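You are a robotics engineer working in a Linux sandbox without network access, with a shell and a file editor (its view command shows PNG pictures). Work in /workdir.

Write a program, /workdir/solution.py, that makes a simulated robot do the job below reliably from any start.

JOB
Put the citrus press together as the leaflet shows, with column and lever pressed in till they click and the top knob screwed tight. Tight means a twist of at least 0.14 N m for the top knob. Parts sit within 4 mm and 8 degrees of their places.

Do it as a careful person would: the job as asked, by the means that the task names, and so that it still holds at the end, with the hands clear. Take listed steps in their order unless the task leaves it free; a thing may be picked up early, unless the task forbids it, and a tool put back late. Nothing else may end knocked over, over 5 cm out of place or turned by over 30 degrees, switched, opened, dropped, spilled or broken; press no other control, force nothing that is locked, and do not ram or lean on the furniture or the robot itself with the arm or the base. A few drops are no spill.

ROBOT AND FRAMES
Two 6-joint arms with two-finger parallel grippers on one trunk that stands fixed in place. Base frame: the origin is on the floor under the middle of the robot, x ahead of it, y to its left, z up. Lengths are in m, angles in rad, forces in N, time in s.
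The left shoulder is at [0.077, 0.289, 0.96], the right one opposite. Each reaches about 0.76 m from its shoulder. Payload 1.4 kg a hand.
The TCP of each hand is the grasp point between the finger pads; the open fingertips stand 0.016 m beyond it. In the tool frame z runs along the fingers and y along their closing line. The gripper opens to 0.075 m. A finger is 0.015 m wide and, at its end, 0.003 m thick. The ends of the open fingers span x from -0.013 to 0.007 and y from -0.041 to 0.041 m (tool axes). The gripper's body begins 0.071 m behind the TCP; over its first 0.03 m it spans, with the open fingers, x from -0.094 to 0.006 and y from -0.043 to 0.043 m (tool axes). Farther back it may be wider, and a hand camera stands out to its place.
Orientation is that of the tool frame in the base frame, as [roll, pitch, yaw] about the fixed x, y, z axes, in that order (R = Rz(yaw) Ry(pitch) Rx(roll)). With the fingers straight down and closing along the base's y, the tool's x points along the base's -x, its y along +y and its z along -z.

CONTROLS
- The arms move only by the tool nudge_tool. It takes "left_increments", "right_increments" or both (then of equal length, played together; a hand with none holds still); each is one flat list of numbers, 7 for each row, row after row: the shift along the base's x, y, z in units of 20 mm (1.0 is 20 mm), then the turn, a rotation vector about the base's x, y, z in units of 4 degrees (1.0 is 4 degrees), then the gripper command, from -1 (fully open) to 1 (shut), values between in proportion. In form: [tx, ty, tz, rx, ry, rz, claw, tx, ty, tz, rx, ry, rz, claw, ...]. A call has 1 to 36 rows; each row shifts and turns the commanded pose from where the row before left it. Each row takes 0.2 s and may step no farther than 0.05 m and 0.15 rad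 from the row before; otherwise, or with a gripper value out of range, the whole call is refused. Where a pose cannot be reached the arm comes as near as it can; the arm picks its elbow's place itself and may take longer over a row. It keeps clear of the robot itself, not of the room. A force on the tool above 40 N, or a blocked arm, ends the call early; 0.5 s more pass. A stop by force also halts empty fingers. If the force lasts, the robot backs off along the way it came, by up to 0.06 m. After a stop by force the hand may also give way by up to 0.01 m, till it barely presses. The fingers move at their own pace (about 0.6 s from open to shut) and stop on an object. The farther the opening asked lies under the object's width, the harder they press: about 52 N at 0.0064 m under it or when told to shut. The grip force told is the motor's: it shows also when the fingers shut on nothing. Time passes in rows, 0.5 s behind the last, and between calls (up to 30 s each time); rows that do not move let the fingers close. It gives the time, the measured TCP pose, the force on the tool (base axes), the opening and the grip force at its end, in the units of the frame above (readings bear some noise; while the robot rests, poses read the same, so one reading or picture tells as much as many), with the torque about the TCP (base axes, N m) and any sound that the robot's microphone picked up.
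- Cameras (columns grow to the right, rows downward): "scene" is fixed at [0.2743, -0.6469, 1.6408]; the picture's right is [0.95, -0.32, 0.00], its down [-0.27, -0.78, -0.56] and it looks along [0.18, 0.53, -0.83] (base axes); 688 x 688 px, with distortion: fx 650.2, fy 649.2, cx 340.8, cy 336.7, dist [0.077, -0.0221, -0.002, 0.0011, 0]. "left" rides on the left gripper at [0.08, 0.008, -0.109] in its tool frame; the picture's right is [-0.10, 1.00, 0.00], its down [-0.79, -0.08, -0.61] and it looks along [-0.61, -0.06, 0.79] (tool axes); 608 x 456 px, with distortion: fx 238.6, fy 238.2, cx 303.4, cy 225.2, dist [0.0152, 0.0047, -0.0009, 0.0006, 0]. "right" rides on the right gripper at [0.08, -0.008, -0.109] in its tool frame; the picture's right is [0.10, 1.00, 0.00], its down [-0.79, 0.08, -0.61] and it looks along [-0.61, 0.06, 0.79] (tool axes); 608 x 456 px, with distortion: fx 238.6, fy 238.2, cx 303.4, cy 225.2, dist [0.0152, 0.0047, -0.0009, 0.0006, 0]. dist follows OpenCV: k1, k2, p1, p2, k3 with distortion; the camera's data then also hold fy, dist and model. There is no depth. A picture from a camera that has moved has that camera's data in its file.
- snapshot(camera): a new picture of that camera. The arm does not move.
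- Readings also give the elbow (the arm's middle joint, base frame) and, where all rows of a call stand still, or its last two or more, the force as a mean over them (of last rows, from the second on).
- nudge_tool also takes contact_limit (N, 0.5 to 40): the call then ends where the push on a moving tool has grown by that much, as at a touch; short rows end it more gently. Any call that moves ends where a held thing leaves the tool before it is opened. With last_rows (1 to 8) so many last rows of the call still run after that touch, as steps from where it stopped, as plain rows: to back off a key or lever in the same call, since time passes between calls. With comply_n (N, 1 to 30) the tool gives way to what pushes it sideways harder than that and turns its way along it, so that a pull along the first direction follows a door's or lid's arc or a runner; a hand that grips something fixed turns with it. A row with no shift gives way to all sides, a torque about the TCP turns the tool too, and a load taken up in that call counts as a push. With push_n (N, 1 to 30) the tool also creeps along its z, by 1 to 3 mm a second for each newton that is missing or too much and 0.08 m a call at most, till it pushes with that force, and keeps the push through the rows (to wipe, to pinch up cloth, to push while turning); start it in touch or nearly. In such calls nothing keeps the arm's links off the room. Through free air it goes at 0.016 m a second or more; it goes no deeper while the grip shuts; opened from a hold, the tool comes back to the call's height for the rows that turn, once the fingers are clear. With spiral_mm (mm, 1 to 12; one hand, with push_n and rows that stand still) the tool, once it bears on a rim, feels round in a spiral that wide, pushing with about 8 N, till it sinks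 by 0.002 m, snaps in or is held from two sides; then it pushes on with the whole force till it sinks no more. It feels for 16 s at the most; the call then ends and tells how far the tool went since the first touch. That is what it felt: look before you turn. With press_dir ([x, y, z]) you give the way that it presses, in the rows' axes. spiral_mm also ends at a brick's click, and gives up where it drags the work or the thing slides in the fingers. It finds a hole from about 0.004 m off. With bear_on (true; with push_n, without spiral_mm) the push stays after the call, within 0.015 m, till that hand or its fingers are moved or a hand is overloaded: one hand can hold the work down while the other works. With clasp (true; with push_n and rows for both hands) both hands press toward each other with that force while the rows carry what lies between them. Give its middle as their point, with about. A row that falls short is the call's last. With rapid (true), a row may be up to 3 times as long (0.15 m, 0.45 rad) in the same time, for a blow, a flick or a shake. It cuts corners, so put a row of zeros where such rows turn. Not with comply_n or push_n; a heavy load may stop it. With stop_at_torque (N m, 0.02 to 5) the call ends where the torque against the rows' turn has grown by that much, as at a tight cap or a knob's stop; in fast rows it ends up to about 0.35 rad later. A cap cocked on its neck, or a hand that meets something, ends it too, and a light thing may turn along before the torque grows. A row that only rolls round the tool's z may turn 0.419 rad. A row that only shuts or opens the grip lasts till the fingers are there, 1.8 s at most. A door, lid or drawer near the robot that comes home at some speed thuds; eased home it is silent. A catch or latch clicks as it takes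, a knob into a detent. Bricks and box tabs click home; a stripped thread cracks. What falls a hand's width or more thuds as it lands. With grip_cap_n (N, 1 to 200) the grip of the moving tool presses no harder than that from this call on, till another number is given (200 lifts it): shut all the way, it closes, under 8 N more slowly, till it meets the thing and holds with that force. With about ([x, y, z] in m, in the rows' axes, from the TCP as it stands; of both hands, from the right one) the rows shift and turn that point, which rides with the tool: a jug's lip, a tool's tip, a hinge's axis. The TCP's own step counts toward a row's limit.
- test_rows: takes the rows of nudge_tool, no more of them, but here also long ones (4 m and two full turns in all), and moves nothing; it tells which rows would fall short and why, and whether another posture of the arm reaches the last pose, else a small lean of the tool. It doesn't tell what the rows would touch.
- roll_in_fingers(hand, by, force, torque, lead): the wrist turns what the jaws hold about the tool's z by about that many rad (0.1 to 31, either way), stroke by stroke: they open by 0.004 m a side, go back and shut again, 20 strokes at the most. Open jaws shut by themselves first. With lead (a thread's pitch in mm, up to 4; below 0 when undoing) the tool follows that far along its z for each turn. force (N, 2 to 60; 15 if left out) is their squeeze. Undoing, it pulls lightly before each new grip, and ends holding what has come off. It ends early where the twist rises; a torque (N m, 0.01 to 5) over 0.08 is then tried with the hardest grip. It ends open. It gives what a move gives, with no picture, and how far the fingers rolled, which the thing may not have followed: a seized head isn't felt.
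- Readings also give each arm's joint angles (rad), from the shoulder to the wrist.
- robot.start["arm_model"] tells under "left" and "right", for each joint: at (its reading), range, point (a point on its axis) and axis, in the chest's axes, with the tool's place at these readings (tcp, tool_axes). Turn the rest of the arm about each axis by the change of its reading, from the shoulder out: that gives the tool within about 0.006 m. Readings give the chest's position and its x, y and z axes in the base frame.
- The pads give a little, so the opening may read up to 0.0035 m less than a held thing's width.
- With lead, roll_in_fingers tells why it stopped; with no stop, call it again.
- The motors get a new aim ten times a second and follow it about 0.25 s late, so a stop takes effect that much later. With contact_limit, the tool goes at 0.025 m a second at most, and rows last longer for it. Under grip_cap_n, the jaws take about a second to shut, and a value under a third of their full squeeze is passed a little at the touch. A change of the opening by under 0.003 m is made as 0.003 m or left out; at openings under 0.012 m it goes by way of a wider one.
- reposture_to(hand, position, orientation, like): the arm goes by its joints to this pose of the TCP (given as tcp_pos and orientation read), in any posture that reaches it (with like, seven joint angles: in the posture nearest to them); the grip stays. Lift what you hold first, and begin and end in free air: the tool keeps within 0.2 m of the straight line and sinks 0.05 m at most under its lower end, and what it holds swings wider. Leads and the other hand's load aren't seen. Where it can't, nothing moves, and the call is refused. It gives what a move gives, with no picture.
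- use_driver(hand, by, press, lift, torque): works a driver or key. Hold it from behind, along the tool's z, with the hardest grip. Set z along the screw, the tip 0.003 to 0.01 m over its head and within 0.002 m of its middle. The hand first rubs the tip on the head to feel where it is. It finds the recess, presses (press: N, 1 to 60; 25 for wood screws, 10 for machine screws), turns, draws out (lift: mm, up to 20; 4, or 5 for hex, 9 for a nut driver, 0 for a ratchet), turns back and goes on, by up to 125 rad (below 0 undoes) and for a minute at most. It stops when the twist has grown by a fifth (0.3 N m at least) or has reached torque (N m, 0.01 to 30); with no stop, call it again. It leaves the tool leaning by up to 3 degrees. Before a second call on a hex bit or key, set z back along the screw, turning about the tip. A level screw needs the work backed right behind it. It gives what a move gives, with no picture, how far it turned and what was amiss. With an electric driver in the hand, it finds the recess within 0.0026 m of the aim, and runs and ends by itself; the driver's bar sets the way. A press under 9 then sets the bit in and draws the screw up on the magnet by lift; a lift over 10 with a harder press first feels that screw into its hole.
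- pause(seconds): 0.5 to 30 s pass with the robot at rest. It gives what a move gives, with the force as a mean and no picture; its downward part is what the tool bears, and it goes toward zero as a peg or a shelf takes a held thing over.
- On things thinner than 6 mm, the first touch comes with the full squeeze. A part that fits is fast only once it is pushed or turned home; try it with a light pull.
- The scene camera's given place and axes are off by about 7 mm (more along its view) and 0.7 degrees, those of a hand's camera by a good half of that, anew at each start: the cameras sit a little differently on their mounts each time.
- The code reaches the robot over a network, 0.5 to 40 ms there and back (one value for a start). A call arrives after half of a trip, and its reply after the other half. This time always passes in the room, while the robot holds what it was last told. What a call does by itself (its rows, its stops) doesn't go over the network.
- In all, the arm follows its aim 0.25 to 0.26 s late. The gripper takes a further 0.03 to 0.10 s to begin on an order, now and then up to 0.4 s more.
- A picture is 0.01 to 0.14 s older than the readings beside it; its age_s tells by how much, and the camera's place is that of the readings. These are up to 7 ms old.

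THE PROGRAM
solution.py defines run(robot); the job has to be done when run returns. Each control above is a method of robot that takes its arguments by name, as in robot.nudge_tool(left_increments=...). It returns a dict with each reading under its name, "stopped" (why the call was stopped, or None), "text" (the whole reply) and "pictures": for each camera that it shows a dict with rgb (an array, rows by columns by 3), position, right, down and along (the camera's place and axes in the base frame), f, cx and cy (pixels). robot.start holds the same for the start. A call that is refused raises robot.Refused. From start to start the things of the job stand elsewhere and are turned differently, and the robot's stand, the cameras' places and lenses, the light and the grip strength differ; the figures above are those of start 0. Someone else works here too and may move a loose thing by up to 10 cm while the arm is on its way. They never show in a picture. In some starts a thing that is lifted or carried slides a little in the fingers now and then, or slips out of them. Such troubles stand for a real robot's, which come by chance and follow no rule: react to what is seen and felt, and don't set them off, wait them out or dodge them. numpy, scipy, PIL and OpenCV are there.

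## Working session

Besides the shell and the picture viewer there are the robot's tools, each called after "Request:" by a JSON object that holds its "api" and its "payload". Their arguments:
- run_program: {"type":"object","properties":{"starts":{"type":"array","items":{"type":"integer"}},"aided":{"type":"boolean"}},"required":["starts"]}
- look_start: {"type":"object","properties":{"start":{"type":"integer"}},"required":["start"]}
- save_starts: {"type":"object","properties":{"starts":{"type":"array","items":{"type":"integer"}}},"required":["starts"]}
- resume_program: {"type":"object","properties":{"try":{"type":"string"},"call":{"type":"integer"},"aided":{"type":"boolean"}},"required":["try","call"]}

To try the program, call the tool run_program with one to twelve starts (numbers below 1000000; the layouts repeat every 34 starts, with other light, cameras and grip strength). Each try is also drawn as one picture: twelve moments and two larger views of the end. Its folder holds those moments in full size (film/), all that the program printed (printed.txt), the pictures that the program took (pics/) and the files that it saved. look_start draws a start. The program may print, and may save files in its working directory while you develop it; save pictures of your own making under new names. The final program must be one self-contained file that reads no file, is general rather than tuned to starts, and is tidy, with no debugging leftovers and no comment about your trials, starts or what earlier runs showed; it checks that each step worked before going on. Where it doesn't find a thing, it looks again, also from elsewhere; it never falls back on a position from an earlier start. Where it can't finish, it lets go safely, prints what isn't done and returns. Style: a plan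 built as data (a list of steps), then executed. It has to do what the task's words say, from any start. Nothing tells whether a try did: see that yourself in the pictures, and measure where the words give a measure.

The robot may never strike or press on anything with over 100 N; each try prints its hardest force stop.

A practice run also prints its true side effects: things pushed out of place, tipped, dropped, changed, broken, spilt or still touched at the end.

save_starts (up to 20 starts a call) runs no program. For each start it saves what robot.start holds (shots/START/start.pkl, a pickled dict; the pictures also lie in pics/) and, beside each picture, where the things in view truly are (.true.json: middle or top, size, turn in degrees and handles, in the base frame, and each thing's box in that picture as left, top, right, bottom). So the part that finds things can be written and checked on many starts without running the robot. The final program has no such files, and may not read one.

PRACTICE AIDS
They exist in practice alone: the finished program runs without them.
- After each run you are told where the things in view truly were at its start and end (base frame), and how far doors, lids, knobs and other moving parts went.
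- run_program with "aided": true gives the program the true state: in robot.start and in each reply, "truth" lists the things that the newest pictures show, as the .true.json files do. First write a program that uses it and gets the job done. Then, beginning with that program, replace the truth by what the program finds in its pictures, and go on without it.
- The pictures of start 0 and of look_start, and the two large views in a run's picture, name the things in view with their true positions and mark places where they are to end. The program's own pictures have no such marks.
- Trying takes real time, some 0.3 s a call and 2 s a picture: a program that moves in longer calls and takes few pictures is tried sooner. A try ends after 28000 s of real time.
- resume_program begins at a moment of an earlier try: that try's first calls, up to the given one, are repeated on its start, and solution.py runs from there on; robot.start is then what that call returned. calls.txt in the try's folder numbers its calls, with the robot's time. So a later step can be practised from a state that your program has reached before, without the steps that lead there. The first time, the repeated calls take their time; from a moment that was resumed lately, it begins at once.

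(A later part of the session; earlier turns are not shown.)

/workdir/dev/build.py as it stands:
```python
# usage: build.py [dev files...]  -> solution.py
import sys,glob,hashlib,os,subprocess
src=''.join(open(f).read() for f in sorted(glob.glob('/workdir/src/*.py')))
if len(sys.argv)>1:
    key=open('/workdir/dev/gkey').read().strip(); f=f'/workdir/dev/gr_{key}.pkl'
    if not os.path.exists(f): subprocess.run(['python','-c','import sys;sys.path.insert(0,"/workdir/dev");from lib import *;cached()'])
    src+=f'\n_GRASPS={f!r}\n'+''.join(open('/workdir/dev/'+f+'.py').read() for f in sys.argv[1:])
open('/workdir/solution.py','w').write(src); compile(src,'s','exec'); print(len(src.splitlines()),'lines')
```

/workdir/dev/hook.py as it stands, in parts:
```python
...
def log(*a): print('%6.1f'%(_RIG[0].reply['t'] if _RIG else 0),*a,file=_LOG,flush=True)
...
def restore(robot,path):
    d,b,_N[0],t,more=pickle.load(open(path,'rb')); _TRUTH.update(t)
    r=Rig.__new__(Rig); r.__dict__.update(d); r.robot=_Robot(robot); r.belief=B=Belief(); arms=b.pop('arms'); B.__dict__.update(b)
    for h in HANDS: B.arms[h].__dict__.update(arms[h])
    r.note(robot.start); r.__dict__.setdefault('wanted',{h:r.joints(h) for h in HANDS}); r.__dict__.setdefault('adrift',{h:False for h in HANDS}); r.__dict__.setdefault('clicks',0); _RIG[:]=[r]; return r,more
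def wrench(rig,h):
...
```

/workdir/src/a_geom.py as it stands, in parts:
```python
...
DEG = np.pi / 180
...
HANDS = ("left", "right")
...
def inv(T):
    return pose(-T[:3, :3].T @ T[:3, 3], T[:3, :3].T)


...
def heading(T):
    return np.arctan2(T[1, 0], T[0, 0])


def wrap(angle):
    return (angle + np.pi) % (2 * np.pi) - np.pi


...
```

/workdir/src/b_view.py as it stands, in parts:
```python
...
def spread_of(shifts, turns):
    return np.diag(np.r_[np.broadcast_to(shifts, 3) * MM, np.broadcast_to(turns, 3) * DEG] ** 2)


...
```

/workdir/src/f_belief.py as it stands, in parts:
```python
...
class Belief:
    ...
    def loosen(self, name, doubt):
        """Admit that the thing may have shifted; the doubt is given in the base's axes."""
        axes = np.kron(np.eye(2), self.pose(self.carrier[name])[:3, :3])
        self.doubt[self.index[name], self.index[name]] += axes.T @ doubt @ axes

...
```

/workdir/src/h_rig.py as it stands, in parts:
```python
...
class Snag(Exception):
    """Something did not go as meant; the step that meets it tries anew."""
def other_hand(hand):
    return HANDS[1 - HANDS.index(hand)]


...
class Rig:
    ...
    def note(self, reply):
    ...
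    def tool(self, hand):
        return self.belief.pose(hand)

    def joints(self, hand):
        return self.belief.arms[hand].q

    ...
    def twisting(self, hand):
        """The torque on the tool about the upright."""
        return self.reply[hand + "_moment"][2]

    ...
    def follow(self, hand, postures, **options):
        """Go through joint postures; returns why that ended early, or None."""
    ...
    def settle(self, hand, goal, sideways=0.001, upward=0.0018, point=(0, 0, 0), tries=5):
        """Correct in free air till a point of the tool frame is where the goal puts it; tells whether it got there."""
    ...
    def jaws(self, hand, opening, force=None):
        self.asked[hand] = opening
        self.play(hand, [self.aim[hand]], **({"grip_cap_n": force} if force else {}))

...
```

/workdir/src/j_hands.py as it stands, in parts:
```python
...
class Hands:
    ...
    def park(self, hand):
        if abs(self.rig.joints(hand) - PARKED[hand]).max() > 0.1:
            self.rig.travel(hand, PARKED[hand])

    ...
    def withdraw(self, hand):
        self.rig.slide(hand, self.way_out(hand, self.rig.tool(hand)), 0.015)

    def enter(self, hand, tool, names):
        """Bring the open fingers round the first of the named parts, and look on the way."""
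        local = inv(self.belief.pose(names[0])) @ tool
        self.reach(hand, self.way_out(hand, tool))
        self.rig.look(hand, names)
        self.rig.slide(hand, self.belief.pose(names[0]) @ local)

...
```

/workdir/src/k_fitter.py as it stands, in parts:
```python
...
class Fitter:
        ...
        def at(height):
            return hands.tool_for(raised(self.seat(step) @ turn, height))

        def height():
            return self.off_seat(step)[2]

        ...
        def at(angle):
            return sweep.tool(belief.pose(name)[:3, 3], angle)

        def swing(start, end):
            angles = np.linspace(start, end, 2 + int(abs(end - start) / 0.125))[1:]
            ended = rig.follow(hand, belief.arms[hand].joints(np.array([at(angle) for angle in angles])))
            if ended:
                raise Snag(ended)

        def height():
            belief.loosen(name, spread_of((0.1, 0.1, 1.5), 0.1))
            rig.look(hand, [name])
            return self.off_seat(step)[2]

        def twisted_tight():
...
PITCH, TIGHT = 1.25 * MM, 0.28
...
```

```bash
cd /workdir; cat src/h_rig.py src/j_hands.py
```

```text
# ---------------------------------------------------------------- moving and looking

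class Snag(Exception):
    """Something did not go as meant; the step that meets it tries anew."""


def other_hand(hand):
    return HANDS[1 - HANDS.index(hand)]


def eased(count):
    run = np.arange(1, count + 1) / count
    return run * run * (3 - 2 * run)


class Rig:
    """The robot with its belief: moves in the true base frame, and takes pictures into the belief."""

    DRAG = np.array([2.5, 5.0, 2.0, 4.0, 4.5, 3.5]) * 1e-3
    STIFFNESS = np.array([80.0, 80.0, 70.0, 14.0, 12.0, 12.0])

    def __init__(self, robot):
        self.robot, self.belief, self.reply = robot, Belief(), robot.start
        self.aim = {hand: self.reading(hand) for hand in HANDS}
        self.asked = {hand: FULL_OPEN for hand in HANDS}
        self.bias = {hand: np.zeros(6) for hand in HANDS}
        self.way = {hand: np.zeros(6) for hand in HANDS}
        self.adrift = {hand: False for hand in HANDS}
        self.clicks = 0
        self.note(robot.start)
        self.wanted = {hand: self.joints(hand) for hand in HANDS}
        for camera in ("scene", *HANDS):
            self.mount(View(camera, robot.start["pictures"][camera]))

    def mount(self, view):
        """Start a camera's pose off; a hand's camera is set right by the fingers that it sees."""
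        name, hand = view.camera + " camera", view.camera if view.camera in HANDS else None
        local = nominal_mount(hand) if hand else view.told
        axes = np.kron(np.eye(2), local[:3, :3])
        doubt = spread_of((3, 3, 5.5), 0.35) if hand else spread_of((6, 6, 11), 0.6)
        self.belief.put(name, local, axes @ doubt @ axes.T, hand)
        if hand:
            view.pose, tool = self.belief.pose(name), self.tool(hand)
            fingers, body = gripper_meshes(hand, round(self.opening(hand) / MM))
            slopes, doubt = self.belief.between(hand, name)
            fit = Fit(view, fingers, tool, doubt, [(body, tool)])
            if fit.support > 0.4:
                self.belief.learn(slopes, doubt, fit.twist, fit.left)

    def reading(self, hand):
        return pose(self.reply[hand + "_tcp_pos"], Rotation.from_euler("xyz", self.reply[hand + "_orientation"]).as_matrix())

    def note(self, reply):
        self.reply = reply
        self.clicks += any(word in str(reply.get("heard")) for word in ("snap", "click"))
        for hand in HANDS:
            swing, lift, _, elbow, pitch, yaw, roll = reply[hand + "_joint angles"]
            side = 1 if hand == "right" else -1
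            q = np.array([side * swing, lift, elbow, pitch, side * (np.pi / 2 - yaw), side * roll])
            q += np.linalg.lstsq(jacobian(hand, q), twist_between(forward(hand, q), self.reading(hand)), rcond=0.02)[0]
            self.belief.moved(hand, q)

    def tool(self, hand):
        return self.belief.pose(hand)

    def joints(self, hand):
        return self.belief.arms[hand].q

    def opening(self, hand):
        return self.reply[hand + "_opening"]

    def twisting(self, hand):
        """The torque on the tool about the upright."""
        return self.reply[hand + "_moment"][2]

    def room(self, hand, ignore=(), alone=False):
        other = other_hand(hand)
        return Room(self.belief, hand, ignore, None if alone else arm_balls(self.belief, other, self.opening(other)))

    def play(self, hand, aims, **options):
        """Send the commanded poses as rows; returns why they ended early, or None."""
        rows, last = [], self.aim[hand]
        for aim in aims:
            step = twist_between(last, aim)
            count = 1 + int(max(np.linalg.norm(step[:3]) / 0.048, np.linalg.norm(step[3:]) / 0.145))
            rows += [[*step[:3] / count / 0.02, *step[3:] / count / (4 * DEG), 1 - 2 * self.asked[hand] / FULL_OPEN]] * count
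            last = aim
        for first in range(0, len(rows), 36):
            flat = [float(x) for row in rows[first:first + 36] for x in row]
            self.note(self.robot.nudge_tool(**{hand + "_increments": flat}, **options))
            ended = self.reply["stopped"] or next((str(value) for key, value in self.reply.items() if "out of reach" in key), None)
            if ended:
                self.anchor(hand)
                return ended
        self.aim[hand] = last
        return None

    def anchor(self, hand):
        """Rows count from the commanded pose, which an early end leaves unknown: name it anew, right where the arm is."""
        arm = self.belief.arms[hand]
        arm.load, self.way[hand], self.bias[hand], self.wanted[hand] = arm.mass, np.zeros(6), np.zeros(6), arm.q
        aim = self.aim_for(hand, arm.q)
        try:
            self.note(self.robot.reposture_to(hand=hand, position=aim[:3, 3].tolist(), like=list(self.reply[hand + "_joint angles"]),
                                              orientation=Rotation.from_matrix(aim[:3, :3]).as_euler("xyz").tolist()))
            self.adrift[hand] = bool(self.reply["stopped"])
        except self.robot.Refused:
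            self.adrift[hand] = True
        self.aim[hand] = self.reading(hand) if self.adrift[hand] else aim

    def aim_for(self, hand, q):
        """The pose to command for a posture: ahead of each joint's friction and of the load's sag."""
        weight = holding_torques(hand, q, self.belief.arms[hand].load) - holding_torques(hand, q, 0.0)
        ahead = self.way[hand] * self.DRAG + self.bias[hand] - weight / self.STIFFNESS
        return forward(hand, np.clip(q + ahead, JOINT_LOW - [0, 0, 0.12, 0, 0, 0], JOINT_HIGH))

    def follow(self, hand, postures, **options):
        """Go through joint postures; returns why that ended early, or None."""
        if leeway(np.array(postures)).min() < -0.12:
            raise Snag("out of reach")
        aims, last = [], self.joints(hand)
        for q in postures:
            self.way[hand] = np.clip(self.way[hand] + (q - last) / 0.002, -1, 1)
            aims.append(self.aim_for(hand, q))
            self.wanted[hand] = last = q
        return self.play(hand, aims, **options)

    def travel(self, hand, goal, ignore=()):
        """Go to a joint posture by a free way."""
        if self.adrift[hand]:
            self.anchor(hand)
        path = self.room(hand, ignore).route(self.joints(hand), goal, self.opening(hand))
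        if path is None:
            raise Snag("no free way")
        postures = []
        for a, b in zip(path, path[1:]):
            tools = forward(hand, np.linspace(a, b, 9))
            length, turn = np.sum([gap(A, B) for A, B in zip(tools, tools[1:])], 0)
            count = 2 + int(max(length / 0.03, turn / 0.095, abs(b - a).max() / 0.12))
            postures += [a + (b - a) * u for u in eased(count)] + [b]
        ended = self.follow(hand, postures)
        if ended:
            raise Snag(ended)

    def slide(self, hand, goal, step=0.012, **options):
        """Go to a tool pose in a straight line; returns why it ended early, or None."""
        arm = self.belief.arms[hand]
        start, arm.load = self.tool(hand), arm.mass
        twist = twist_between(start, goal)
        count = 1 + int(max(np.linalg.norm(twist[:3]) / step, np.linalg.norm(twist[3:]) / 0.06))
        tools = np.array([nudged(start, twist * u) for u in eased(count)])
        return self.follow(hand, arm.joints(tools), **options)

    def settle(self, hand, goal, sideways=0.001, upward=0.0018, point=(0, 0, 0), tries=5):
        """Correct in free air till a point of the tool frame is where the goal puts it; tells whether it got there."""
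        wanted = self.belief.arms[hand].joints(goal)
        for attempt in range(tries + 1):
            miss = carry(goal, point) - carry(self.tool(hand), point)
            if np.linalg.norm(miss[:2]) < sideways and abs(miss[2]) < upward and gap(self.tool(hand), goal)[1] < 0.8 * DEG:
                return True
            if attempt < tries:
                self.bias[hand] = np.clip(self.bias[hand] + 0.5 * (self.wanted[hand] - self.joints(hand)), -0.04, 0.04)
                self.follow(hand, [wanted])
        return False

    def trim(self, hand, miss):
        """Aim ahead by part of a miss that is given as a shift of the tool."""
        change = np.linalg.lstsq(jacobian(hand, self.joints(hand)), np.r_[0.6 * miss, 0, 0, 0], rcond=0.02)[0]
        self.bias[hand] = np.clip(self.bias[hand] + change, -0.04, 0.04)

    def strain(self, hand, q):
        """How far the most strained joint gives for each newton that the tool presses down with."""
        return (abs(holding_torques(hand, q, 1 / 9.81) - holding_torques(hand, q, 0.0)) / self.STIFFNESS).max(-1)

    def press(self, hand, goal, force, stir=0.0, rows=2):
        """Stay at the goal and bear down by straining the joints, while circling in ever wider and then narrower rounds."""
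        arm, run = self.belief.arms[hand], np.arange(1, rows + 1)
        radii = stir * abs(np.sin(np.pi * run / rows)) ** 0.7
        tools = np.array([shift(r * np.cos(k), r * np.sin(k)) @ goal for k, r in zip(run, radii)])
        arm.load = arm.mass - force / 9.81
        return self.follow(hand, arm.joints(tools))

    def jaws(self, hand, opening, force=None):
        self.asked[hand] = opening
        self.play(hand, [self.aim[hand]], **({"grip_cap_n": force} if force else {}))

    def picture(self, camera):
        view = View(camera, self.robot.snapshot(camera=camera)["pictures"][camera])
        self.mask(view)
        return view

    def mask(self, view):
        view.pose = self.belief.pose(view.camera + " camera")
        pieces, centres, radii = [(TRUNK, np.eye(4))] if view.camera == "scene" else [], [], []
        for hand, arm in self.belief.arms.items():
            pieces += [(mesh, self.tool(hand)) for mesh in gripper_meshes(hand, round(self.opening(hand) / MM))]
            links, sizes = link_balls(hand, arm.q + arm.bent(arm.q))
            centres += list(links)
            radii += list(sizes * 1.1)
            if hand != view.camera:
                centres += list(carry(self.tool(hand), [(x, 0, -0.123) for x in np.linspace(0.089, 0, 9)]))
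                radii += [0.021] + [0.011] * 8
        view.block(pieces, (centres, radii))

    def study(self, view, first=()):
        """Learn from each part that the picture should show, the surest first; returns the fits by name."""
        belief, camera, worth = self.belief, view.camera + " camera", {}
        for name in belief.parts():
            points = carry(belief.pose(name), PARTS[name].hull)
            size = view.shows(points).sum() * (view.focal[0] * 0.008 / max(view.depth(points.mean(0)), 0.05)) ** 2
            if size > 500 or (name in first and size > 0):
                worth[name] = size / (np.trace(belief.between(name, camera)[1][:3, :3]) + 0.002 ** 2)
        return {name: belief.sight(view, name) for name in sorted(worth, key=worth.get, reverse=True)}

    def look(self, camera, first=()):
        return self.study(self.picture(camera), first)

    def viewpoints(self, hand, target, distances):
        """Free postures from which the hand's camera sees the target, with the unit rays from the target to the camera."""
        room, mount = self.room(hand), self.belief.local[hand + " camera"]
        ahead = np.arctan2(*(target - SHOULDER[hand])[1::-1])
        turn, tilt, distance, aside = np.array(list(itertools.product(
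            np.arange(-100, 101, 12.5) * DEG, np.arange(-10, 91, 10) * DEG, distances, (-0.5, 0, 0.5)))).T
        tools = np.tile(np.eye(4), (len(turn), 1, 1))
        tools[:, :3, :3] = aimed(ahead + turn, tilt)
        local = carry(mount, unit(np.c_[aside, 0 * aside - 0.42, 0 * aside + 1]) * distance[:, None])
        tools[:, :3, 3] = target - np.einsum("nij,nj->ni", tools[:, :3, :3], local)
        q = room.arm.joints(tools)
        able = leeway(q) > 0.1
        able[able] = room.clearance(q[able], self.opening(hand)) > 0.028
        rays = placed(tools[able], mount[None, :3, 3])[:, 0] - target
        return q[able], rays, abs(aside[able])


# ---------------------------------------------------------------- taking and setting down

PARKED = {"left": np.array([0.35, -0.45, 1.9, 1.4, 0, 0]), "right": np.array([-0.35, -0.45, 1.9, 1.4, 0, 0])}


class Hands:
    """Takes parts up, looks at them in the fingers and sets them down."""

    def __init__(self, rig):
        self.rig, self.belief = rig, rig.belief
        self.name, self.held = None, None

    def park(self, hand):
        if abs(self.rig.joints(hand) - PARKED[hand]).max() > 0.1:
            self.rig.travel(hand, PARKED[hand])

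    def reach(self, hand, tool, ignore=()):
        q = self.belief.arms[hand].joints(tool)
        if leeway(q) < 0:
            raise Snag("out of reach")
        self.rig.travel(hand, q, ignore)

    def in_fingers(self, shifts, turns):
        """A doubt of the held part that is given about the TCP and in the tool's axes."""
        tool = self.rig.tool(self.held.hand)
        change = lever_arm(self.belief.pose(self.name)[:3, 3] - tool[:3, 3]) @ np.kron(np.eye(2), tool[:3, :3])
        return change @ spread_of(shifts, turns) @ change.T

    def take(self, name, leg, force):
        rig, belief, hand = self.rig, self.belief, leg.hand

        def grasp(height=0.0):
            return raised(belief.pose(name) @ leg.variant @ leg.grasp, height)

        self.park(other_hand(hand))
        rig.jaws(hand, jaw_gap(leg.width, PICK_GAP), 200)
        self.reach(hand, grasp(PICK_RISE))
        for height, margin in ((0.025, 3.0), (0.0, 1.0)):
            belief.loosen(name, spread_of((margin, margin, 0), (0, 0, margin * (PARTS[name].turns < 9))))
            fit = rig.look(hand, [name]).get(name)
            if fit and fit.seen > 30 and not fit.good:
                raise Snag(f"the {name} is not where it was")
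            ended = rig.slide(hand, grasp(height))
            if ended:
                raise Snag(ended)
        rig.settle(hand, grasp(), 0.0012, 0.0015, tries=3)
        rig.jaws(hand, 0.0, force)
        if not -0.005 < rig.opening(hand) - leg.width < 0.003 or rig.opening(hand) < 0.0005:
            raise Snag(f"the fingers did not close on the {name}")
        self.name, self.held = name, leg
        belief.hand_over(name, hand)
        belief.loosen(name, self.in_fingers((0.5, 3, 0.5), (3, 1, 3)))
        belief.pin(name, hand, rig.tool(hand) @ inv(leg.variant @ leg.grasp), self.in_fingers((50, 0.3, 50), (0.7, 50, 0.7)))
        belief.arms[hand].mass = PARTS[name].mass
        ended = rig.slide(hand, grasp(PICK_RISE))
        if ended:
            raise Snag(ended)
        self.look_at_held()

    def look_at_held(self):
        self.belief.loosen(self.name, self.in_fingers((1.5, 0.1, 1.5), (0.3, 2.5, 0.3)))
        return self.rig.look(self.held.hand, [self.name])

    def tool_for(self, goal):
        return goal @ inv(self.belief.local[self.name] @ self.held.variant)

    def let_go(self):
        rig, hand, name = self.rig, self.held.hand, self.name
        self.belief.hand_over(name, None)
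        self.belief.arms[hand].mass = 0.0
        rig.slide(hand, rig.tool(hand))
        rig.jaws(hand, jaw_gap(self.held.width, PICK_GAP), 200)
        self.name, self.held = None, None

    def way_out(self, hand, tool):
        """The tool pose at the end of the freest straight way out of this one, for the open fingers."""
        room, options = self.rig.room(hand), [(-1.0, tool)]
        for back, up, length in itertools.product((0, 1, 3), (0, 1), (0.03, 0.06)):
            if back or up:
                way = unit(up * UP - back * tool[:3, 2])
                tools = np.array([shift(*way * d) @ tool for d in np.linspace(0.004, length, 8)])
                q = room.arm.joints(tools)
                if leeway(q).min() > 0:
                    clear = np.minimum(room.clearance(q, self.rig.opening(hand), True), 0.02)
                    options.append((4 * min(clear.min(), 0.004) + clear[-1] + 0.3 * clear.mean() + 0.01 * length, tools[-1]))
        return max(options, key=lambda option: option[0])[1]

    def withdraw(self, hand):
        self.rig.slide(hand, self.way_out(hand, self.rig.tool(hand)), 0.015)

    def enter(self, hand, tool, names):
        """Bring the open fingers round the first of the named parts, and look on the way."""
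        local = inv(self.belief.pose(names[0])) @ tool
        self.reach(hand, self.way_out(hand, tool))
        self.rig.look(hand, names)
        self.rig.slide(hand, self.belief.pose(names[0]) @ local)

    def watch(self, hand, target, worker):
        """Bring the free hand's camera to where it sees the target past the working arm, from another side than that arm's own."""
        rig = self.rig
        q, rays, aside = rig.viewpoints(hand, target, (0.17, 0.22, 0.28, 0.36))
        centres, radii = arm_balls(self.belief, worker, rig.opening(worker), loaded=False)
        lines = target + unit(rays)[:, None] * np.linspace(0.025, 0.2, 12)[:, None]
        past = np.minimum(Room.to_balls(lines, 0.0, centres, radii), 0.02)
        own = unit(self.belief.pose(worker + " camera")[:3, 3] - target)
        score = (60 * past - 6 * np.linalg.norm(rays, axis=1) - 1.5 * abs(unit(rays) @ own) - 0.4 * aside
                 - 2 * abs(unit(rays)[:, 2] - 0.3) - 0.1 * np.linalg.norm(q - rig.joints(hand), axis=1))
        for k in np.argsort(-score)[:3]:
            try:
                rig.travel(hand, q[k])
                return True
            except Snag:
                continue
        return False
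```

```bash
cd /workdir; cat src/k_fitter.py; cat dev/lib.py
```

```text
# ---------------------------------------------------------------- mounting

@dataclass
class Step:
    """A part goes onto its host. It meets the host `entry` above its seat and is brought in `rise` above it."""
    part: str
    host: str
    entry: float
    rise: float
    rest: float = 0.0
    grip: float = 200
    finish: str = None


class Fitter:
    def __init__(self, rig, area):
        self.rig, self.belief, self.hands, self.area = rig, rig.belief, Hands(rig), area
        self.clicks_before = 0

    def seat(self, step):
        """The pose that the part is to have, reckoned from its host."""
        host, base = PARTS[step.host], self.belief.pose("base")
        frame = min(self.belief.pose(step.host) @ host.alike @ inv(host.seat), key=lambda T: gap(T, base)[1])
        if host.turns > 4:
            frame = pose(self.belief.pose(step.host)[:3, 3], base[:3, :3]) @ inv(host.seat)
        return frame @ PARTS[step.part].seat

    def off_seat(self, step):
        seat, lies = self.seat(step), self.belief.pose(step.part)
        return min((twist_between(seat, T) for T in lies @ PARTS[step.part].alike), key=lambda twist: twist[3:] @ twist[3:])

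    def mount(self, step):
        hands = self.hands
        while True:
            leg = Ways(self.belief, step.part, self.seat(step), step.rise, self.area, hands.held).best()
            if leg is None:
                raise Snag(f"no way to bring the {step.part} to its seat")
            if not hands.held:
                hands.take(step.part, leg, step.grip)
            elif leg.final:
                return self.insert(step, leg)
            else:
                self.set_down(leg)

    def set_down(self, leg):
        rig, hands, name = self.rig, self.hands, self.hands.name
        hands.reach(leg.hand, hands.tool_for(raised(leg.goal, 0.04)))
        hands.look_at_held()
        rig.slide(leg.hand, hands.tool_for(raised(leg.goal, 0.008)))
        rig.settle(leg.hand, hands.tool_for(raised(leg.goal, 0.005)), 0.003, 0.0015, tries=3)
        rig.slide(leg.hand, hands.tool_for(raised(leg.goal, -0.005)), 0.004)
        hands.let_go()
        self.belief.put(name, leg.goal @ inv(leg.variant), spread_of((4, 4, 0.3), (0.5, 0.5, 4)))
        hands.withdraw(leg.hand)
        rig.look(leg.hand, [name])

    def insert(self, step, leg):
        rig, hands, belief, hand, name = self.rig, self.hands, self.belief, leg.hand, step.part
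        turn, helper = inv(self.seat(step)) @ leg.goal, other_hand(hand)

        def at(height):
            return hands.tool_for(raised(self.seat(step) @ turn, height))

        def height():
            return self.off_seat(step)[2]

        def sunk_to(level, pushes):
            for force, stir in pushes:
                if height() < level:
                    break
                rig.trim(hand, -self.off_seat(step)[:3] * (1, 1, 0))
                rig.press(hand, at(height() - 0.001), force, stir, 2 + int(stir / 0.00025))
                self.trace(step, level)
            return height() < level

        hands.reach(hand, at(step.rise))
        hands.look_at_held()
        rig.slide(hand, at(step.entry + 0.008))
        watched = hands.watch(helper, carry(self.seat(step), (0, 0, step.entry + 0.005)), hand)
        self.clicks_before = rig.clicks
        for attempt in range(4):
            rig.look(helper if watched else "scene", [name, step.host])
            rig.look(hand, [name, step.host])
            rig.settle(hand, at(step.entry + 0.003), point=belief.local[name][:3, 3])
            rig.slide(hand, at(step.entry - 0.001), 0.002)
            self.trace(step, step.entry - 0.001)
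            if sunk_to(max(step.entry - 0.006, step.rest + 0.002), FEELING):
                break
            rig.slide(hand, at(step.entry + 0.008))
        else:
            raise Snag(f"the {name} does not go in")
        for level in np.arange(step.rest, height() - 0.002, 0.025)[::-1]:
            rig.slide(hand, at(level), 0.007)
            self.trace(step, level)
            if not sunk_to(level + 0.008, UNJAMMING):
                raise Snag(f"the {name} jams")
        rig.press(hand, at(step.rest), 4)
        self.trace(step, 0)
        if step.finish == "screw":
            self.start_thread(hand, at(step.rest))
        elif step.finish == "click":
            self.bear_down(hand, at(0), 0.18)
        hands.let_go()
        hands.withdraw(hand)
        belief.loosen(name, spread_of((1, 1, 3), (1, 1, 1)))
        rig.look(hand, [name])
        if watched:
            rig.look(helper, [name])
        self.trace(step, 0)
        belief.hand_over(name, step.host)

    def trace(self, step, level):
        pass

    def clicked(self):
        return self.rig.clicks > self.clicks_before

    def bear_down(self, hand, goal, strain):
        """Press down harder and harder without leaving the place, till a click is heard or a joint is strained that far."""
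        rig, force = self.rig, 3
        most = min(40, strain / rig.strain(hand, rig.joints(hand)))
        while force + 3 < most and not self.clicked():
            force += 3
            if rig.press(hand, goal, force):
                return
        for share in (0.6, 0.3, 0):
            rig.press(hand, goal, share * force)

    def press_home(self, step):
        """Pinch the top of a part that stands loose in its socket, and press it in."""
        rig, hands, belief, name = self.rig, self.hands, self.belief, step.part
        top, options = carry(belief.pose(name), (0, 0, 0.207)), []
        for hand in HANDS:
            room = rig.room(hand, alone=True)
            for tilt, turn in itertools.product(np.arange(10, 80, 5) * DEG, np.arange(-90, 91, 15) * DEG):
                axes = aimed(np.arctan2(*(top - SHOULDER[hand])[1::-1]) + turn, tilt)
                tool = pose(top + (0, 0, 0.004) - axes @ (0.003, 0, 0.012), axes)
                q = room.arm.joints(np.array([tool, raised(tool, 0.03)]))
                if leeway(q).min() > 0.25 and room.clearance(q[1], 0.022) > 0.01:
                    options.append((rig.strain(hand, q[0]) + 0.001 * abs(turn), hand, inv(belief.pose(name)) @ tool))
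        _, hand, grasp = min(options, key=lambda option: option[0])
        hands.park(other_hand(hand))
        rig.jaws(hand, 0.022, 200)
        hands.reach(hand, raised(belief.pose(name) @ grasp, 0.03))
        rig.look(hand, [name])
        rig.slide(hand, belief.pose(name) @ grasp)
        rig.settle(hand, belief.pose(name) @ grasp, 0.001, tries=4)
        rig.jaws(hand, 0.0)
        self.bear_down(hand, rig.tool(hand), 0.24)
        rig.jaws(hand, 0.022)
        hands.withdraw(hand)
        rig.look(hand, [name])

    def start_thread(self, hand, tool):
        """Turn the held knob onto its thread as far as the arm can."""
        rig, name = self.rig, self.hands.name
        axis, room = pose(self.belief.pose(name)[:3, 3]), rig.room(hand, [name])
        q = room.arm.joints(np.array([axis @ rot_z(-k * 6 * DEG) @ inv(axis) @ tool for k in range(1, 9)]))
        able = leeway(q) > 0.15
        able[able] = room.clearance(q[able], rig.opening(hand) + PICK_GAP) > 0.008
        if able[0]:
            rig.follow(hand, q[np.cumprod(able) > 0])

    def screw(self, step):
        """Run the knob down with a light grip that slips when it is home, then twist it tight with a firm one."""
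        rig, hands, belief, name = self.rig, self.hands, self.belief, step.part
        sweep = widest_sweep(belief, name)
        if sweep is None:
            raise Snag(f"no way to turn the {name}")
        hand, span, wide = sweep.hand, sweep.first - sweep.last, jaw_gap(sweep.width, PICK_GAP)
        middle = sweep.first - span / 2

        def at(angle):
            return sweep.tool(belief.pose(name)[:3, 3], angle)

        def swing(start, end):
            angles = np.linspace(start, end, 2 + int(abs(end - start) / 0.125))[1:]
            ended = rig.follow(hand, belief.arms[hand].joints(np.array([at(angle) for angle in angles])))
            if ended:
                raise Snag(ended)

        def height():
            belief.loosen(name, spread_of((0.1, 0.1, 1.5), 0.1))
            rig.look(hand, [name])
            return self.off_seat(step)[2]

        def twisted_tight():
            start = middle + min(span / 2, 25 * DEG)
            swing(middle, start)
            swing(start, start - 3 * DEG)
            idle = max(rig.twisting(hand), 0.05)
            rig.jaws(hand, 0.0, 40)
            for angle in start - np.arange(4 * DEG, min(span, 42 * DEG), 1.2 * DEG):
                swing(angle, angle)
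                if rig.twisting(hand) > idle + TIGHT:
                    break
            tight = rig.twisting(hand) > idle + TIGHT
            rig.jaws(hand, wide, 200)
            swing(angle, middle)
            return tight

        hands.park(other_hand(hand))
        rig.jaws(hand, wide, 200)
        hands.enter(hand, at(middle), [name])
        for _ in range(14):
            rig.settle(hand, at(middle), 0.0015, 0.002, tries=2)
            to_go = height() / PITCH * 2 * np.pi
            if to_go < 4 and twisted_tight():
                return hands.withdraw(hand)
            swing(middle, sweep.first)
            strokes = int(np.clip(to_go / span + 1, 1, 9 / span + 1))
            for stroke in range(strokes):
                rig.jaws(hand, 0.0, 12)
                swing(sweep.first, sweep.last)
                rig.jaws(hand, wide, 200)
                swing(sweep.last, middle if stroke == strokes - 1 else sweep.first)
        raise Snag(f"the {name} does not get tight")


PITCH, TIGHT = 1.25 * MM, 0.28
FEELING = [(2, 0), (3, 0), (3, 0.001), (3, 0.0015), (4, 0.002), (4, 0.0035), (6, 0.002)]
UNJAMMING = [(5, 0), (7, 0.002), (10, 0.003)]

PLAN = [
    Step("column", "base", 0.027, 0.045, rest=0.001, finish="click"),
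    Step("cup", "base", 0.003, 0.03, grip=20),
    Step("spacer", "column", 0.177, 0.2),
    Step("ring arm", "column", 0.137, 0.16),
    Step("funnel", "ring arm", 0.022, 0.045, grip=30),
    Step("strainer", "funnel", 0.012, 0.04, grip=25),
    Step("spring", "column", 0.11, 0.133, grip=20),
    Step("head", "column", 0.062, 0.085),
    Step("buffer", "column", 0.017, 0.04, grip=20),
    Step("knob", "column", 0.012, 0.025, rest=0.008, finish="screw"),
    Step("lever", "head", 0.0206, 0.035, rest=0.001, finish="click"),
]
import sys,glob,pickle
sys.path.insert(0,'/workdir/dev')
for f in sorted(glob.glob('/workdir/src/*.py')): exec(compile(open(f).read(),f,'exec'))
np.set_printoptions(precision=2,suppress=True,linewidth=170)
def draw(view,items,sc=2,crop=None):
    im=cv2.resize(view.rgb[...,::-1].astype(np.uint8),None,fx=sc,fy=sc,interpolation=cv2.INTER_CUBIC)
    for u,col in items:
        for p in u: cv2.circle(im,tuple(np.round(((p+0.5)*sc-0.5)*4).astype(int)),2,col,-1,cv2.LINE_AA,2)
    if crop is not None:
        x0,y0,x1,y1=[int(c*sc) for c in crop]; im=np.pad(im,((900,900),(900,900),(0,0)))[y0+900:y1+900,x0+900:x1+900]
    return np.ascontiguousarray(im)
def sheet(ims,cols,name='/workdir/v/a.png'):
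    H=max(i.shape[0] for i in ims); W=max(i.shape[1] for i in ims)
    ims=[np.pad(i,((0,H-i.shape[0]),(0,W-i.shape[1]),(0,0))) for i in ims]
    while len(ims)%cols: ims.append(ims[0]*0)
    cv2.imwrite(name,np.vstack([np.hstack(ims[i:i+cols]) for i in range(0,len(ims),cols)]))
def label(im,s): cv2.putText(im,str(s),(3,14),0,0.5,(0,255,0),1); return im
import json,time,hashlib,os
import cadm
NAME={k:(v if v!='ring' else 'ring arm') for k,v in cadm.NAME.items()}
def layout(s):
    T={}
    for f in glob.glob(f'/workdir/shots/{s}/pics/*.true.json'):
        for t in json.load(open(f))['things']:
            if t['name'] in NAME: T[NAME[t['name']]]=cadm.truepose(t)
    return T
def cached():
    key=open('/workdir/dev/gkey').read().strip(); f=f'/workdir/dev/gr_{key}.pkl'
    if not os.path.exists(f): pickle.dump({n:p.grasps for n,p in PARTS.items() if p.pinches},open(f,'wb'))
    for n,g in pickle.load(open(f,'rb')).items(): PARTS[n].__dict__['grasps']=g
def azt(T): 
    z=T[:3,2]; x=-T[:3,0]; y=T[:3,1]; out=np.cross(y,UP); return round(np.arctan2(out[1],out[0])/DEG),round(np.arctan2(z@unit(out),-z[2])/DEG)

def state(f):
    cam,rgb,focal,middle,lens,told,b,op,truth=pickle.load(open(f,'rb'))
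    v=View(cam,dict(rgb=rgb,f=focal[0],fy=focal[1],cx=middle[0],cy=middle[1],dist=lens,position=told[:3,3],right=told[:3,0],down=told[:3,1],along=told[:3,2]))
    B=Belief(); arms=b.pop('arms'); B.__dict__.update(b)
    for h in HANDS: B.arms[h].__dict__.update(arms[h])
    r=Rig.__new__(Rig); r.belief=B; r.reply={h+'_opening':op[h] for h in HANDS}; r.mask(v); return r,v,truth
def tw(A,B): t=twist_between(A,B); return np.r_[t[:3]*1e3,t[3:]/DEG]
```

```bash
cd /workdir; python - <<'E'
s=open('dev/hook.py').read()
s=s.replace("r.note(robot.start); r.__dict__.setdefault('wanted',{h:r.joints(h) for h in HANDS}); r.__dict__.setdefault('adrift',{h:False for h in HANDS}); r.__dict__.setdefault('clicks',0); _RIG[:]=[r]","r.__dict__.setdefault('adrift',{h:False for h in HANDS}); r.__dict__.setdefault('clicks',0); r.note(robot.start); r.__dict__.setdefault('wanted',{h:r.joints(h) for h in HANDS}); _RIG[:]=[r]")
open('dev/hook.py','w').write(s)
E
python dev/build.py hook aid e8; cat dev/cp; ls runs | tail -8
```

```text
1932 lines
021_start3 320
021_start3
021_start7
021_start8
022_start3
023_start3
024_start3
025_start3
026_start3
```

Request:
{"api": "resume_program", "payload": {"try": "021_start3", "call": 320, "aided": true}}

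```text
start 3: the program crashed; ended at 668 s after 100 calls; force stops 0; side effects: press knob is still touched; picture: runs/027_start3/film.png
truly, at the start (base frame, m): press base middle [0.432, -0.039, 0.762], turned -79.0 degrees; juice cup middle [0.432, -0.217, 0.766], turned 128.0 degrees; square spacer middle [0.46, 0.1, 0.76], turned -71.0 degrees; ring arm middle [0.384, 0.249, 0.753], turned 176.0 degrees; juice funnel middle [0.257, -0.044, 0.761], turned 10.0 degrees; strainer cone middle [0.542, -0.185, 0.76], turned 159.0 degrees; return spring middle [0.619, 0.085, 0.764], turned 47.0 degrees; press head middle [0.413, -0.349, 0.762], turned 12.0 degrees; rubber buffer middle [0.537, 0.166, 0.748], turned -112.0 degrees; square column middle [0.272, 0.222, 0.75], turned 104.0 degrees; top knob middle [0.249, -0.24, 0.752], turned 52.0 degrees; press lever middle [0.539, -0.325, 0.751], turned -166.0 degrees
truly, at the end (base frame, m): press base middle [0.432, -0.039, 0.762], turned -78.0 degrees; juice cup middle [0.408, -0.043, 0.784], turned 131.0 degrees; square spacer middle [0.486, -0.029, 0.805], turned -78.0 degrees; ring arm middle [0.436, -0.039, 0.838], turned -78.0 degrees; juice funnel middle [0.407, -0.046, 0.837], turned -20.0 degrees; strainer cone middle [0.407, -0.045, 0.866], turned 163.0 degrees; return spring middle [0.486, -0.029, 0.876], turned -13.0 degrees; press head middle [0.442, -0.046, 0.922], turned -78.0 degrees; rubber buffer middle [0.486, -0.029, 0.953], turned -169.0 degrees; square column middle [0.486, -0.028, 0.866], turned -78.0 degrees; top knob middle [0.486, -0.028, 0.976], turned 72.0 degrees; press lever middle [0.539, -0.325, 0.751], turned -166.0 degrees; press leaflet middle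 [0.769, -0.062, 0.873], turned -90.0 degrees
Traceback (most recent call last):
  File "solution.py", line 1930, in run
    if step.finish=='screw': F.screw(step)
                             ~~~~~~~^^^^^^
  File "solution.py", line 1784, in screw
    swing(sweep.first, sweep.last)
    ~~~~~^^^^^^^^^^^^^^^^^^^^^^^^^
  File "solution.py", line 1750, in swing
    raise Snag(ended)
<run_path>.Snag: stopped in row 10 (left hand): the held thing left the tool; the commanded pose is now the measured one
```

```bash
cd /workdir; dev/lg 027; tail -30 runs/027_start3/moves.txt | cut -c1-220
```

```text
 443.5 ===== knob
 443.5 best knob left cost 1.0 final True w 36 at [ 0. -4. 29.] pick (-68, 35) place (-48, 35) [486.6 -28.5] calls 0
 460.3 settle True [-0. -0.1 0.2 0.1 0.2 0. ] bias [ 1.1 -4. 3.1 -0.5 -3.6 1.4] calls 2
 462.7 take knob opening 35.0 inhand [-0. 0.1 -0.4 1. 0.1 -0. ] F [-0.1 0.2 -2.4] dz 8.6 calls 12
 462.7 best knob left cost 0.0 final True w 36 at [-0. -3.9 28.6] pick (-69, 35) place (-48, 36) [486.6 -28.6] calls 0
 473.2 watch True [-182.6 -117.8 -15. ] calls 1
 474.5 settle True [ 0.4 -0.6 0.5 -0.3 -0.2 -0.1] bias [ 2.3 -4.4 7. -3.1 -4.7 2.2] calls 1
 475.6 z 11 off [ 1.7 0.1 12.1 -0.3 -0.2 -0. ] F [ 1.4 -1.2 3.6] push 0
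 476.5 z 10 off [-0.9 -0.3 8.9 0.1 0.2 -0.1] F [ 7. -5.1 5.2] push 2
 477.4 z 0 off [-0.6 -0.8 8.4 -0.2 -0.2 -0.1] F [-3.1 3. 0.9] push 4
 481.7 z 0 off [-0.4 0.3 7.7 0.4 -0.1 -0.2] F 
 481.7 sweep ('left', (-90, 60), array([ 0., -6., 11.]), 480, 345) cpu 3.6
 496.8 settle True [-0.9 -0.5 0.1 -0.1 -0.1 -0.2] bias [ 1.2 -4.9 10.6 -6.7 -2.7 2.5] calls 1
 547.8 settle False [-2. 0.7 -0.9 0.1 0.1 0.1] bias [ 2.4 1.1 -3. -2.1 -3.4 1.8] calls 2
 597.3 settle True [-0.4 0.2 -0.4 0.1 0. -0.3] bias [ 2.4 1.1 -3. -2.1 -3.4 1.8] calls 0
 647.4 settle True [-0.9 0.3 0.3 -0.1 0. -0.2] bias [ 1.9 4.2 -7.1 -1.5 -0.6 2.7] calls 1
 664.7 REPLY 419 {'stopped': 'stopped in row 10 (left hand): the held thing left the tool; the commanded pose is now the measured one'}
388 388 l 19 [-0.869  0.976  0.567  1.303  1.021 -1.262] dq [ -3.7  12.3 -12.4  -3.3   9.5   4.1] F [-4.2  8.7 -1.9 -0.1  0.  -0. ] op 50.6 
389 389 l 1 [-0.873  0.985  0.553  1.306  1.024 -1.266] dq [-0.1  3.4  1.2 -5.5  6.3  8.4] F [-1.6  1.3  0.3 -0.  -0.   0. ] op 33.8 
390 390 l 19 [-0.449  0.934  0.668  1.211 -1.003  1.18 ] dq [  3.2  30.2 -56.4  47.9 -12.6  11.4] F [-9.2  2.4  0.1 -0.   0.   0.1] op 34.0 
391 391 l 1 [-0.451  0.936  0.662  1.216 -1.001  1.18 ] dq [  4.7  27.5 -50.   43.3 -14.5  11.6] F [ 1.9 -0.9  1.2  0.1  0.1  0. ] op 49.9 
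392 392 l 10 [-0.662  0.374  1.709  0.005  0.012 -0.036] dq [-1.2 -3.1 -2.7 -6.1  6.2 -5.8] F [-0.6  2.1 -0.6  0.  -0.  -0.1] op 49.9 
394 394 l 10 [-0.874  0.957  0.616  1.263  1.026 -1.254] dq [ -1.1  30.1 -51.9  31.5   6.3  -6.7] F [ 4.8 -6.2  1.1  0.   0.1 -0. ] op 49.9 
395 395 l 1 [-0.874  0.954  0.624  1.253  1.024 -1.258] dq [ -0.9  33.1 -60.5  41.6   8.5  -2.8] F [ 1.4 -1.8  2.1  0.1  0.1  0. ] op 34.5 
396 396 l 19 [-0.451  0.945  0.659  1.222 -1.008  1.195] dq [  5.2  15.6 -33.1  27.6  -8.2  -3.8] F [-10.1   1.7  -0.6   0.1   0.    0.1] op 33.8 
397 397 l 1 [-0.454  0.941  0.663  1.216 -1.005  1.19 ] dq [  8.2  19.1 -37.9  33.9 -11.4   1.5] F [-0.6 -0.4  0.   0.  -0.  -0. ] op 49.7 
398 398 l 19 [-0.873  0.958  0.614  1.265  1.025 -1.254] dq [  0.2  25.8 -45.2  24.9   4.9  -4.6] F [ 3.  -3.4  1.  -0.   0.1 -0. ] op 49.7 
399 399 l 1 [-0.875  0.965  0.595  1.276  1.027 -1.266] dq [  1.6  18.5 -26.3  14.2   3.    7.3] F [ 1.9 -2.7  2.1  0.   0.1 -0. ] op 34.5 
400 400 l 19 [-0.449  0.939  0.66   1.223 -1.001  1.189] dq [  3.4  21.7 -35.5  27.2 -15.1   2.6] F [-8.3  1.8  0.8  0.1  0.1  0. ] op 34.5 
401 401 l 1 [-0.45   0.935  0.667  1.214 -1.     1.181] dq [  4.3  25.9 -43.1  35.6 -16.1  10.4] F [ 1.9 -0.2  1.5  0.   0.   0. ] op 50.4 
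402 402 l 19 [-0.874  0.959  0.609  1.276  1.023 -1.261] dq [  0.9  25.1 -39.5  14.3   6.9   2.4] F [-4.6 10.  -3.2 -0.1  0.  -0.1] op 50.4 
403 403 l 1 [-0.873  0.957  0.62   1.256  1.022 -1.258] dq [  0.2  26.7 -51.2  33.9   8.1  -0.7] F [ 1.2 -2.8  0.8 -0.1  0.   0. ] op 33.8 
404 404 l 19 [-0.451  0.945  0.656  1.223 -1.001  1.191] dq [  4.9  16.3 -32.1  26.9 -14.6  -0.1] F [-8.5  1.3  1.   0.  -0.1  0.1] op 33.8 
405 405 l 1 [-0.454  0.944  0.656  1.222 -1.001  1.19 ] dq [  7.8  17.1 -31.9  27.8 -15.    1. ] F [-0.5  0.3 -0.5  0.  -0.  -0. ] op 49.7 
406 406 l 19 [-0.874  0.964  0.596  1.287  1.022 -1.26 ] dq [  1.2  19.6 -26.6   3.4   8.6   2.1] F [-4.6  8.8 -3.5 -0.1  0.  -0.1] op 49.7 
407 407 l 1 [-0.873  0.979  0.583  1.284  1.025 -1.267] dq [ -0.3   5.1 -13.5   5.6   5.2   8.5] F [-0.4 -0.2  0.1 -0.1 -0.1 -0. ] op 34.5 
408 408 l 19 [-0.455  0.939  0.671  1.207 -1.     1.19 ] dq [  9.5  21.8 -46.6  42.7 -16.1   0.7] F [-8.7  0.7 -0.5 -0.   0.1  0.1] op 33.6 
409 409 l 1 [-0.458  0.938  0.672  1.204 -0.999  1.186] dq [ 11.9  23.1 -47.7  46.  -16.8   4.9] F [-0.7 -0.1  0.  -0.  -0.   0. ] op 50.6 
410 410 l 10 [-0.662  0.37   1.72  -0.003  0.012 -0.042] dq [-1.   2.4 -9.2 -4.9  6.6  0.2] F [ 4.6 -2.5 -0.7  0.   0.1 -0.1] op 50.6 
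411 411 l 1 [-0.663  0.372  1.717 -0.004  0.014 -0.039] dq [ -1.   13.3 -14.3  -0.9   7.1   2.1] F [-3.1  3.2 -0.9 -0.1 -0.1  0. ] op 50.6 
413 413 l 10 [-0.874  0.951  0.634  1.252  1.022 -1.25 ] dq [ -1.4  28.8 -45.8  23.1  13.2  -7.5] F [ 5.3 -7.4  1.8  0.1  0.  -0. ] op 50.6 
414 414 l 1 [-0.876  0.958  0.628  1.25   1.034 -1.262] dq [  0.5  21.2 -39.6  25.    0.9   4.1] F [ 0.3  1.8  0.5  0.  -0.1 -0. ] op 34.5 
415 415 l 19 [-0.455  0.938  0.68   1.197 -1.005  1.187] dq [  9.2  23.7 -47.4  44.6  -9.    5.9] F [-10.2   0.9  -0.5   0.1  -0.1   0.1] op 33.4 
416 416 l 1 [-0.459  0.938  0.676  1.2   -1.003  1.188] dq [ 12.6  23.6 -43.5  41.8 -10.2   5.2] F [-0.6  0.4  0.8 -0.   0.   0. ] op 50.4 
417 417 l 19 [-0.871  0.954  0.628  1.254  1.025 -1.253] dq [ -2.3  28.3 -47.2  25.6   8.   -4.9] F [ 3.3 -6.7  2.   0.   0.1  0. ] op 50.4 
418 418 l 1 [-0.875  0.959  0.623  1.256  1.033 -1.265] dq [  1.1  23.  -42.5  23.5   0.5   7.1] F [ 1.  -2.7  1.7 -0.   0.   0. ] op 34.5 
419 420 l 19 [-0.651  0.377  1.716 -0.004 -0.021 -0.011] dq [  204.7   584.2 -1084.3  1245.9  -992.2  1203.5] F [ 0.9 -0.6  0.4  0.1  0.1  0. ] op 34.0 stopped in row 10 (left hand): the held thing left the tool;
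```

```bash
cd /workdir; python - <<'E'
s=open('src/k_fitter.py').read()
old=s[s.index("        def swing(start, end):"):s.index("        def height():\n            belief.loosen(name, spread_of((0.1")]
new='''        def swing(end):
            start = middle + wrap(heading(rig.tool(hand) @ inv(sweep.grasp)) - middle)
            angles = np.linspace(start, end, 2 + int(abs(end - start) / 0.125))[1:]
            return rig.follow(hand, belief.arms[hand].joints(np.array([at(angle) for angle in angles])))

        def regrip(end):
            rig.jaws(hand, wide, 200)
            ended = swing(end)
            if ended:
                raise Snag(ended)

'''
s=s.replace(old,new)
old=s[s.index("            swing(middle, start)\n"):s.index("PITCH, TIGHT =")]
new='''            swing(start)
            swing(start - 3 * DEG)
            idle = max(rig.twisting(hand), 0.05)
            rig.jaws(hand, 0.0, 40)
            for angle in start - np.arange(4 * DEG, min(span, 42 * DEG), 1.2 * DEG):
                if swing(angle) or rig.twisting(hand) > idle + TIGHT:
                    break
            tight = rig.twisting(hand) > idle + TIGHT
            log('tight',tight,idle,rig.twisting(hand),(start-angle)/DEG)
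            regrip(middle)
            return tight

        hands.park(other_hand(hand))
        rig.jaws(hand, wide, 200)
        hands.enter(hand, at(middle), [name])
        for _ in range(14):
            rig.settle(hand, at(middle), 0.0015, 0.002, tries=2)
            to_go = height() / PITCH * 2 * np.pi
            log('to go',to_go)
            if to_go < 4 and twisted_tight():
                return hands.withdraw(hand)
            swing(sweep.first)
            strokes = int(np.clip(to_go / span + 1, 1, 9 / span + 1))
            for stroke in range(strokes):
                rig.jaws(hand, 0.0, 12)
                swing(sweep.last)
                regrip(middle if stroke == strokes - 1 else sweep.first)
        raise Snag(f"the {name} does not get tight")


'''
s=s.replace(old,new)
open('src/k_fitter.py','w').write(s)
E
python dev/build.py hook aid e8
```

```text
1936 lines
```

Request:
{"api": "resume_program", "payload": {"try": "021_start3", "call": 320, "aided": true}}

```text
start 3: the program ran to its end; ended at 778 s after 171 calls; force stops 0; side effects: none; picture: runs/028_start3/film.png
truly, at the start (base frame, m): press base middle [0.432, -0.039, 0.762], turned -79.0 degrees; juice cup middle [0.432, -0.217, 0.766], turned 128.0 degrees; square spacer middle [0.46, 0.1, 0.76], turned -71.0 degrees; ring arm middle [0.384, 0.249, 0.753], turned 176.0 degrees; juice funnel middle [0.257, -0.044, 0.761], turned 10.0 degrees; strainer cone middle [0.542, -0.185, 0.76], turned 159.0 degrees; return spring middle [0.619, 0.085, 0.764], turned 47.0 degrees; press head middle [0.413, -0.349, 0.762], turned 12.0 degrees; rubber buffer middle [0.537, 0.166, 0.748], turned -112.0 degrees; square column middle [0.272, 0.222, 0.75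], turned 104.0 degrees; top knob middle [0.249, -0.24, 0.752], turned 52.0 degrees; press lever middle [0.539, -0.325, 0.751], turned -166.0 degrees
truly, at the end (base frame, m): press base middle [0.432, -0.039, 0.762], turned -78.0 degrees; juice cup middle [0.408, -0.043, 0.784], turned 131.0 degrees; square spacer middle [0.486, -0.028, 0.805], turned -78.0 degrees; ring arm middle [0.436, -0.039, 0.837], turned -78.0 degrees; juice funnel middle [0.407, -0.045, 0.837], turned -20.0 degrees; strainer cone middle [0.407, -0.045, 0.866], turned 163.0 degrees; return spring middle [0.486, -0.028, 0.876], turned -13.0 degrees; press head middle [0.442, -0.046, 0.922], turned -78.0 degrees; rubber buffer middle [0.486, -0.028, 0.953], turned -168.0 degrees; square column middle [0.486, -0.028, 0.866], turned -78.0 degrees; top knob middle [0.486, -0.028, 0.974], turned 73.0 degrees; press lever middle [0.493, -0.066, 0.985], turned 12.0 degrees
```

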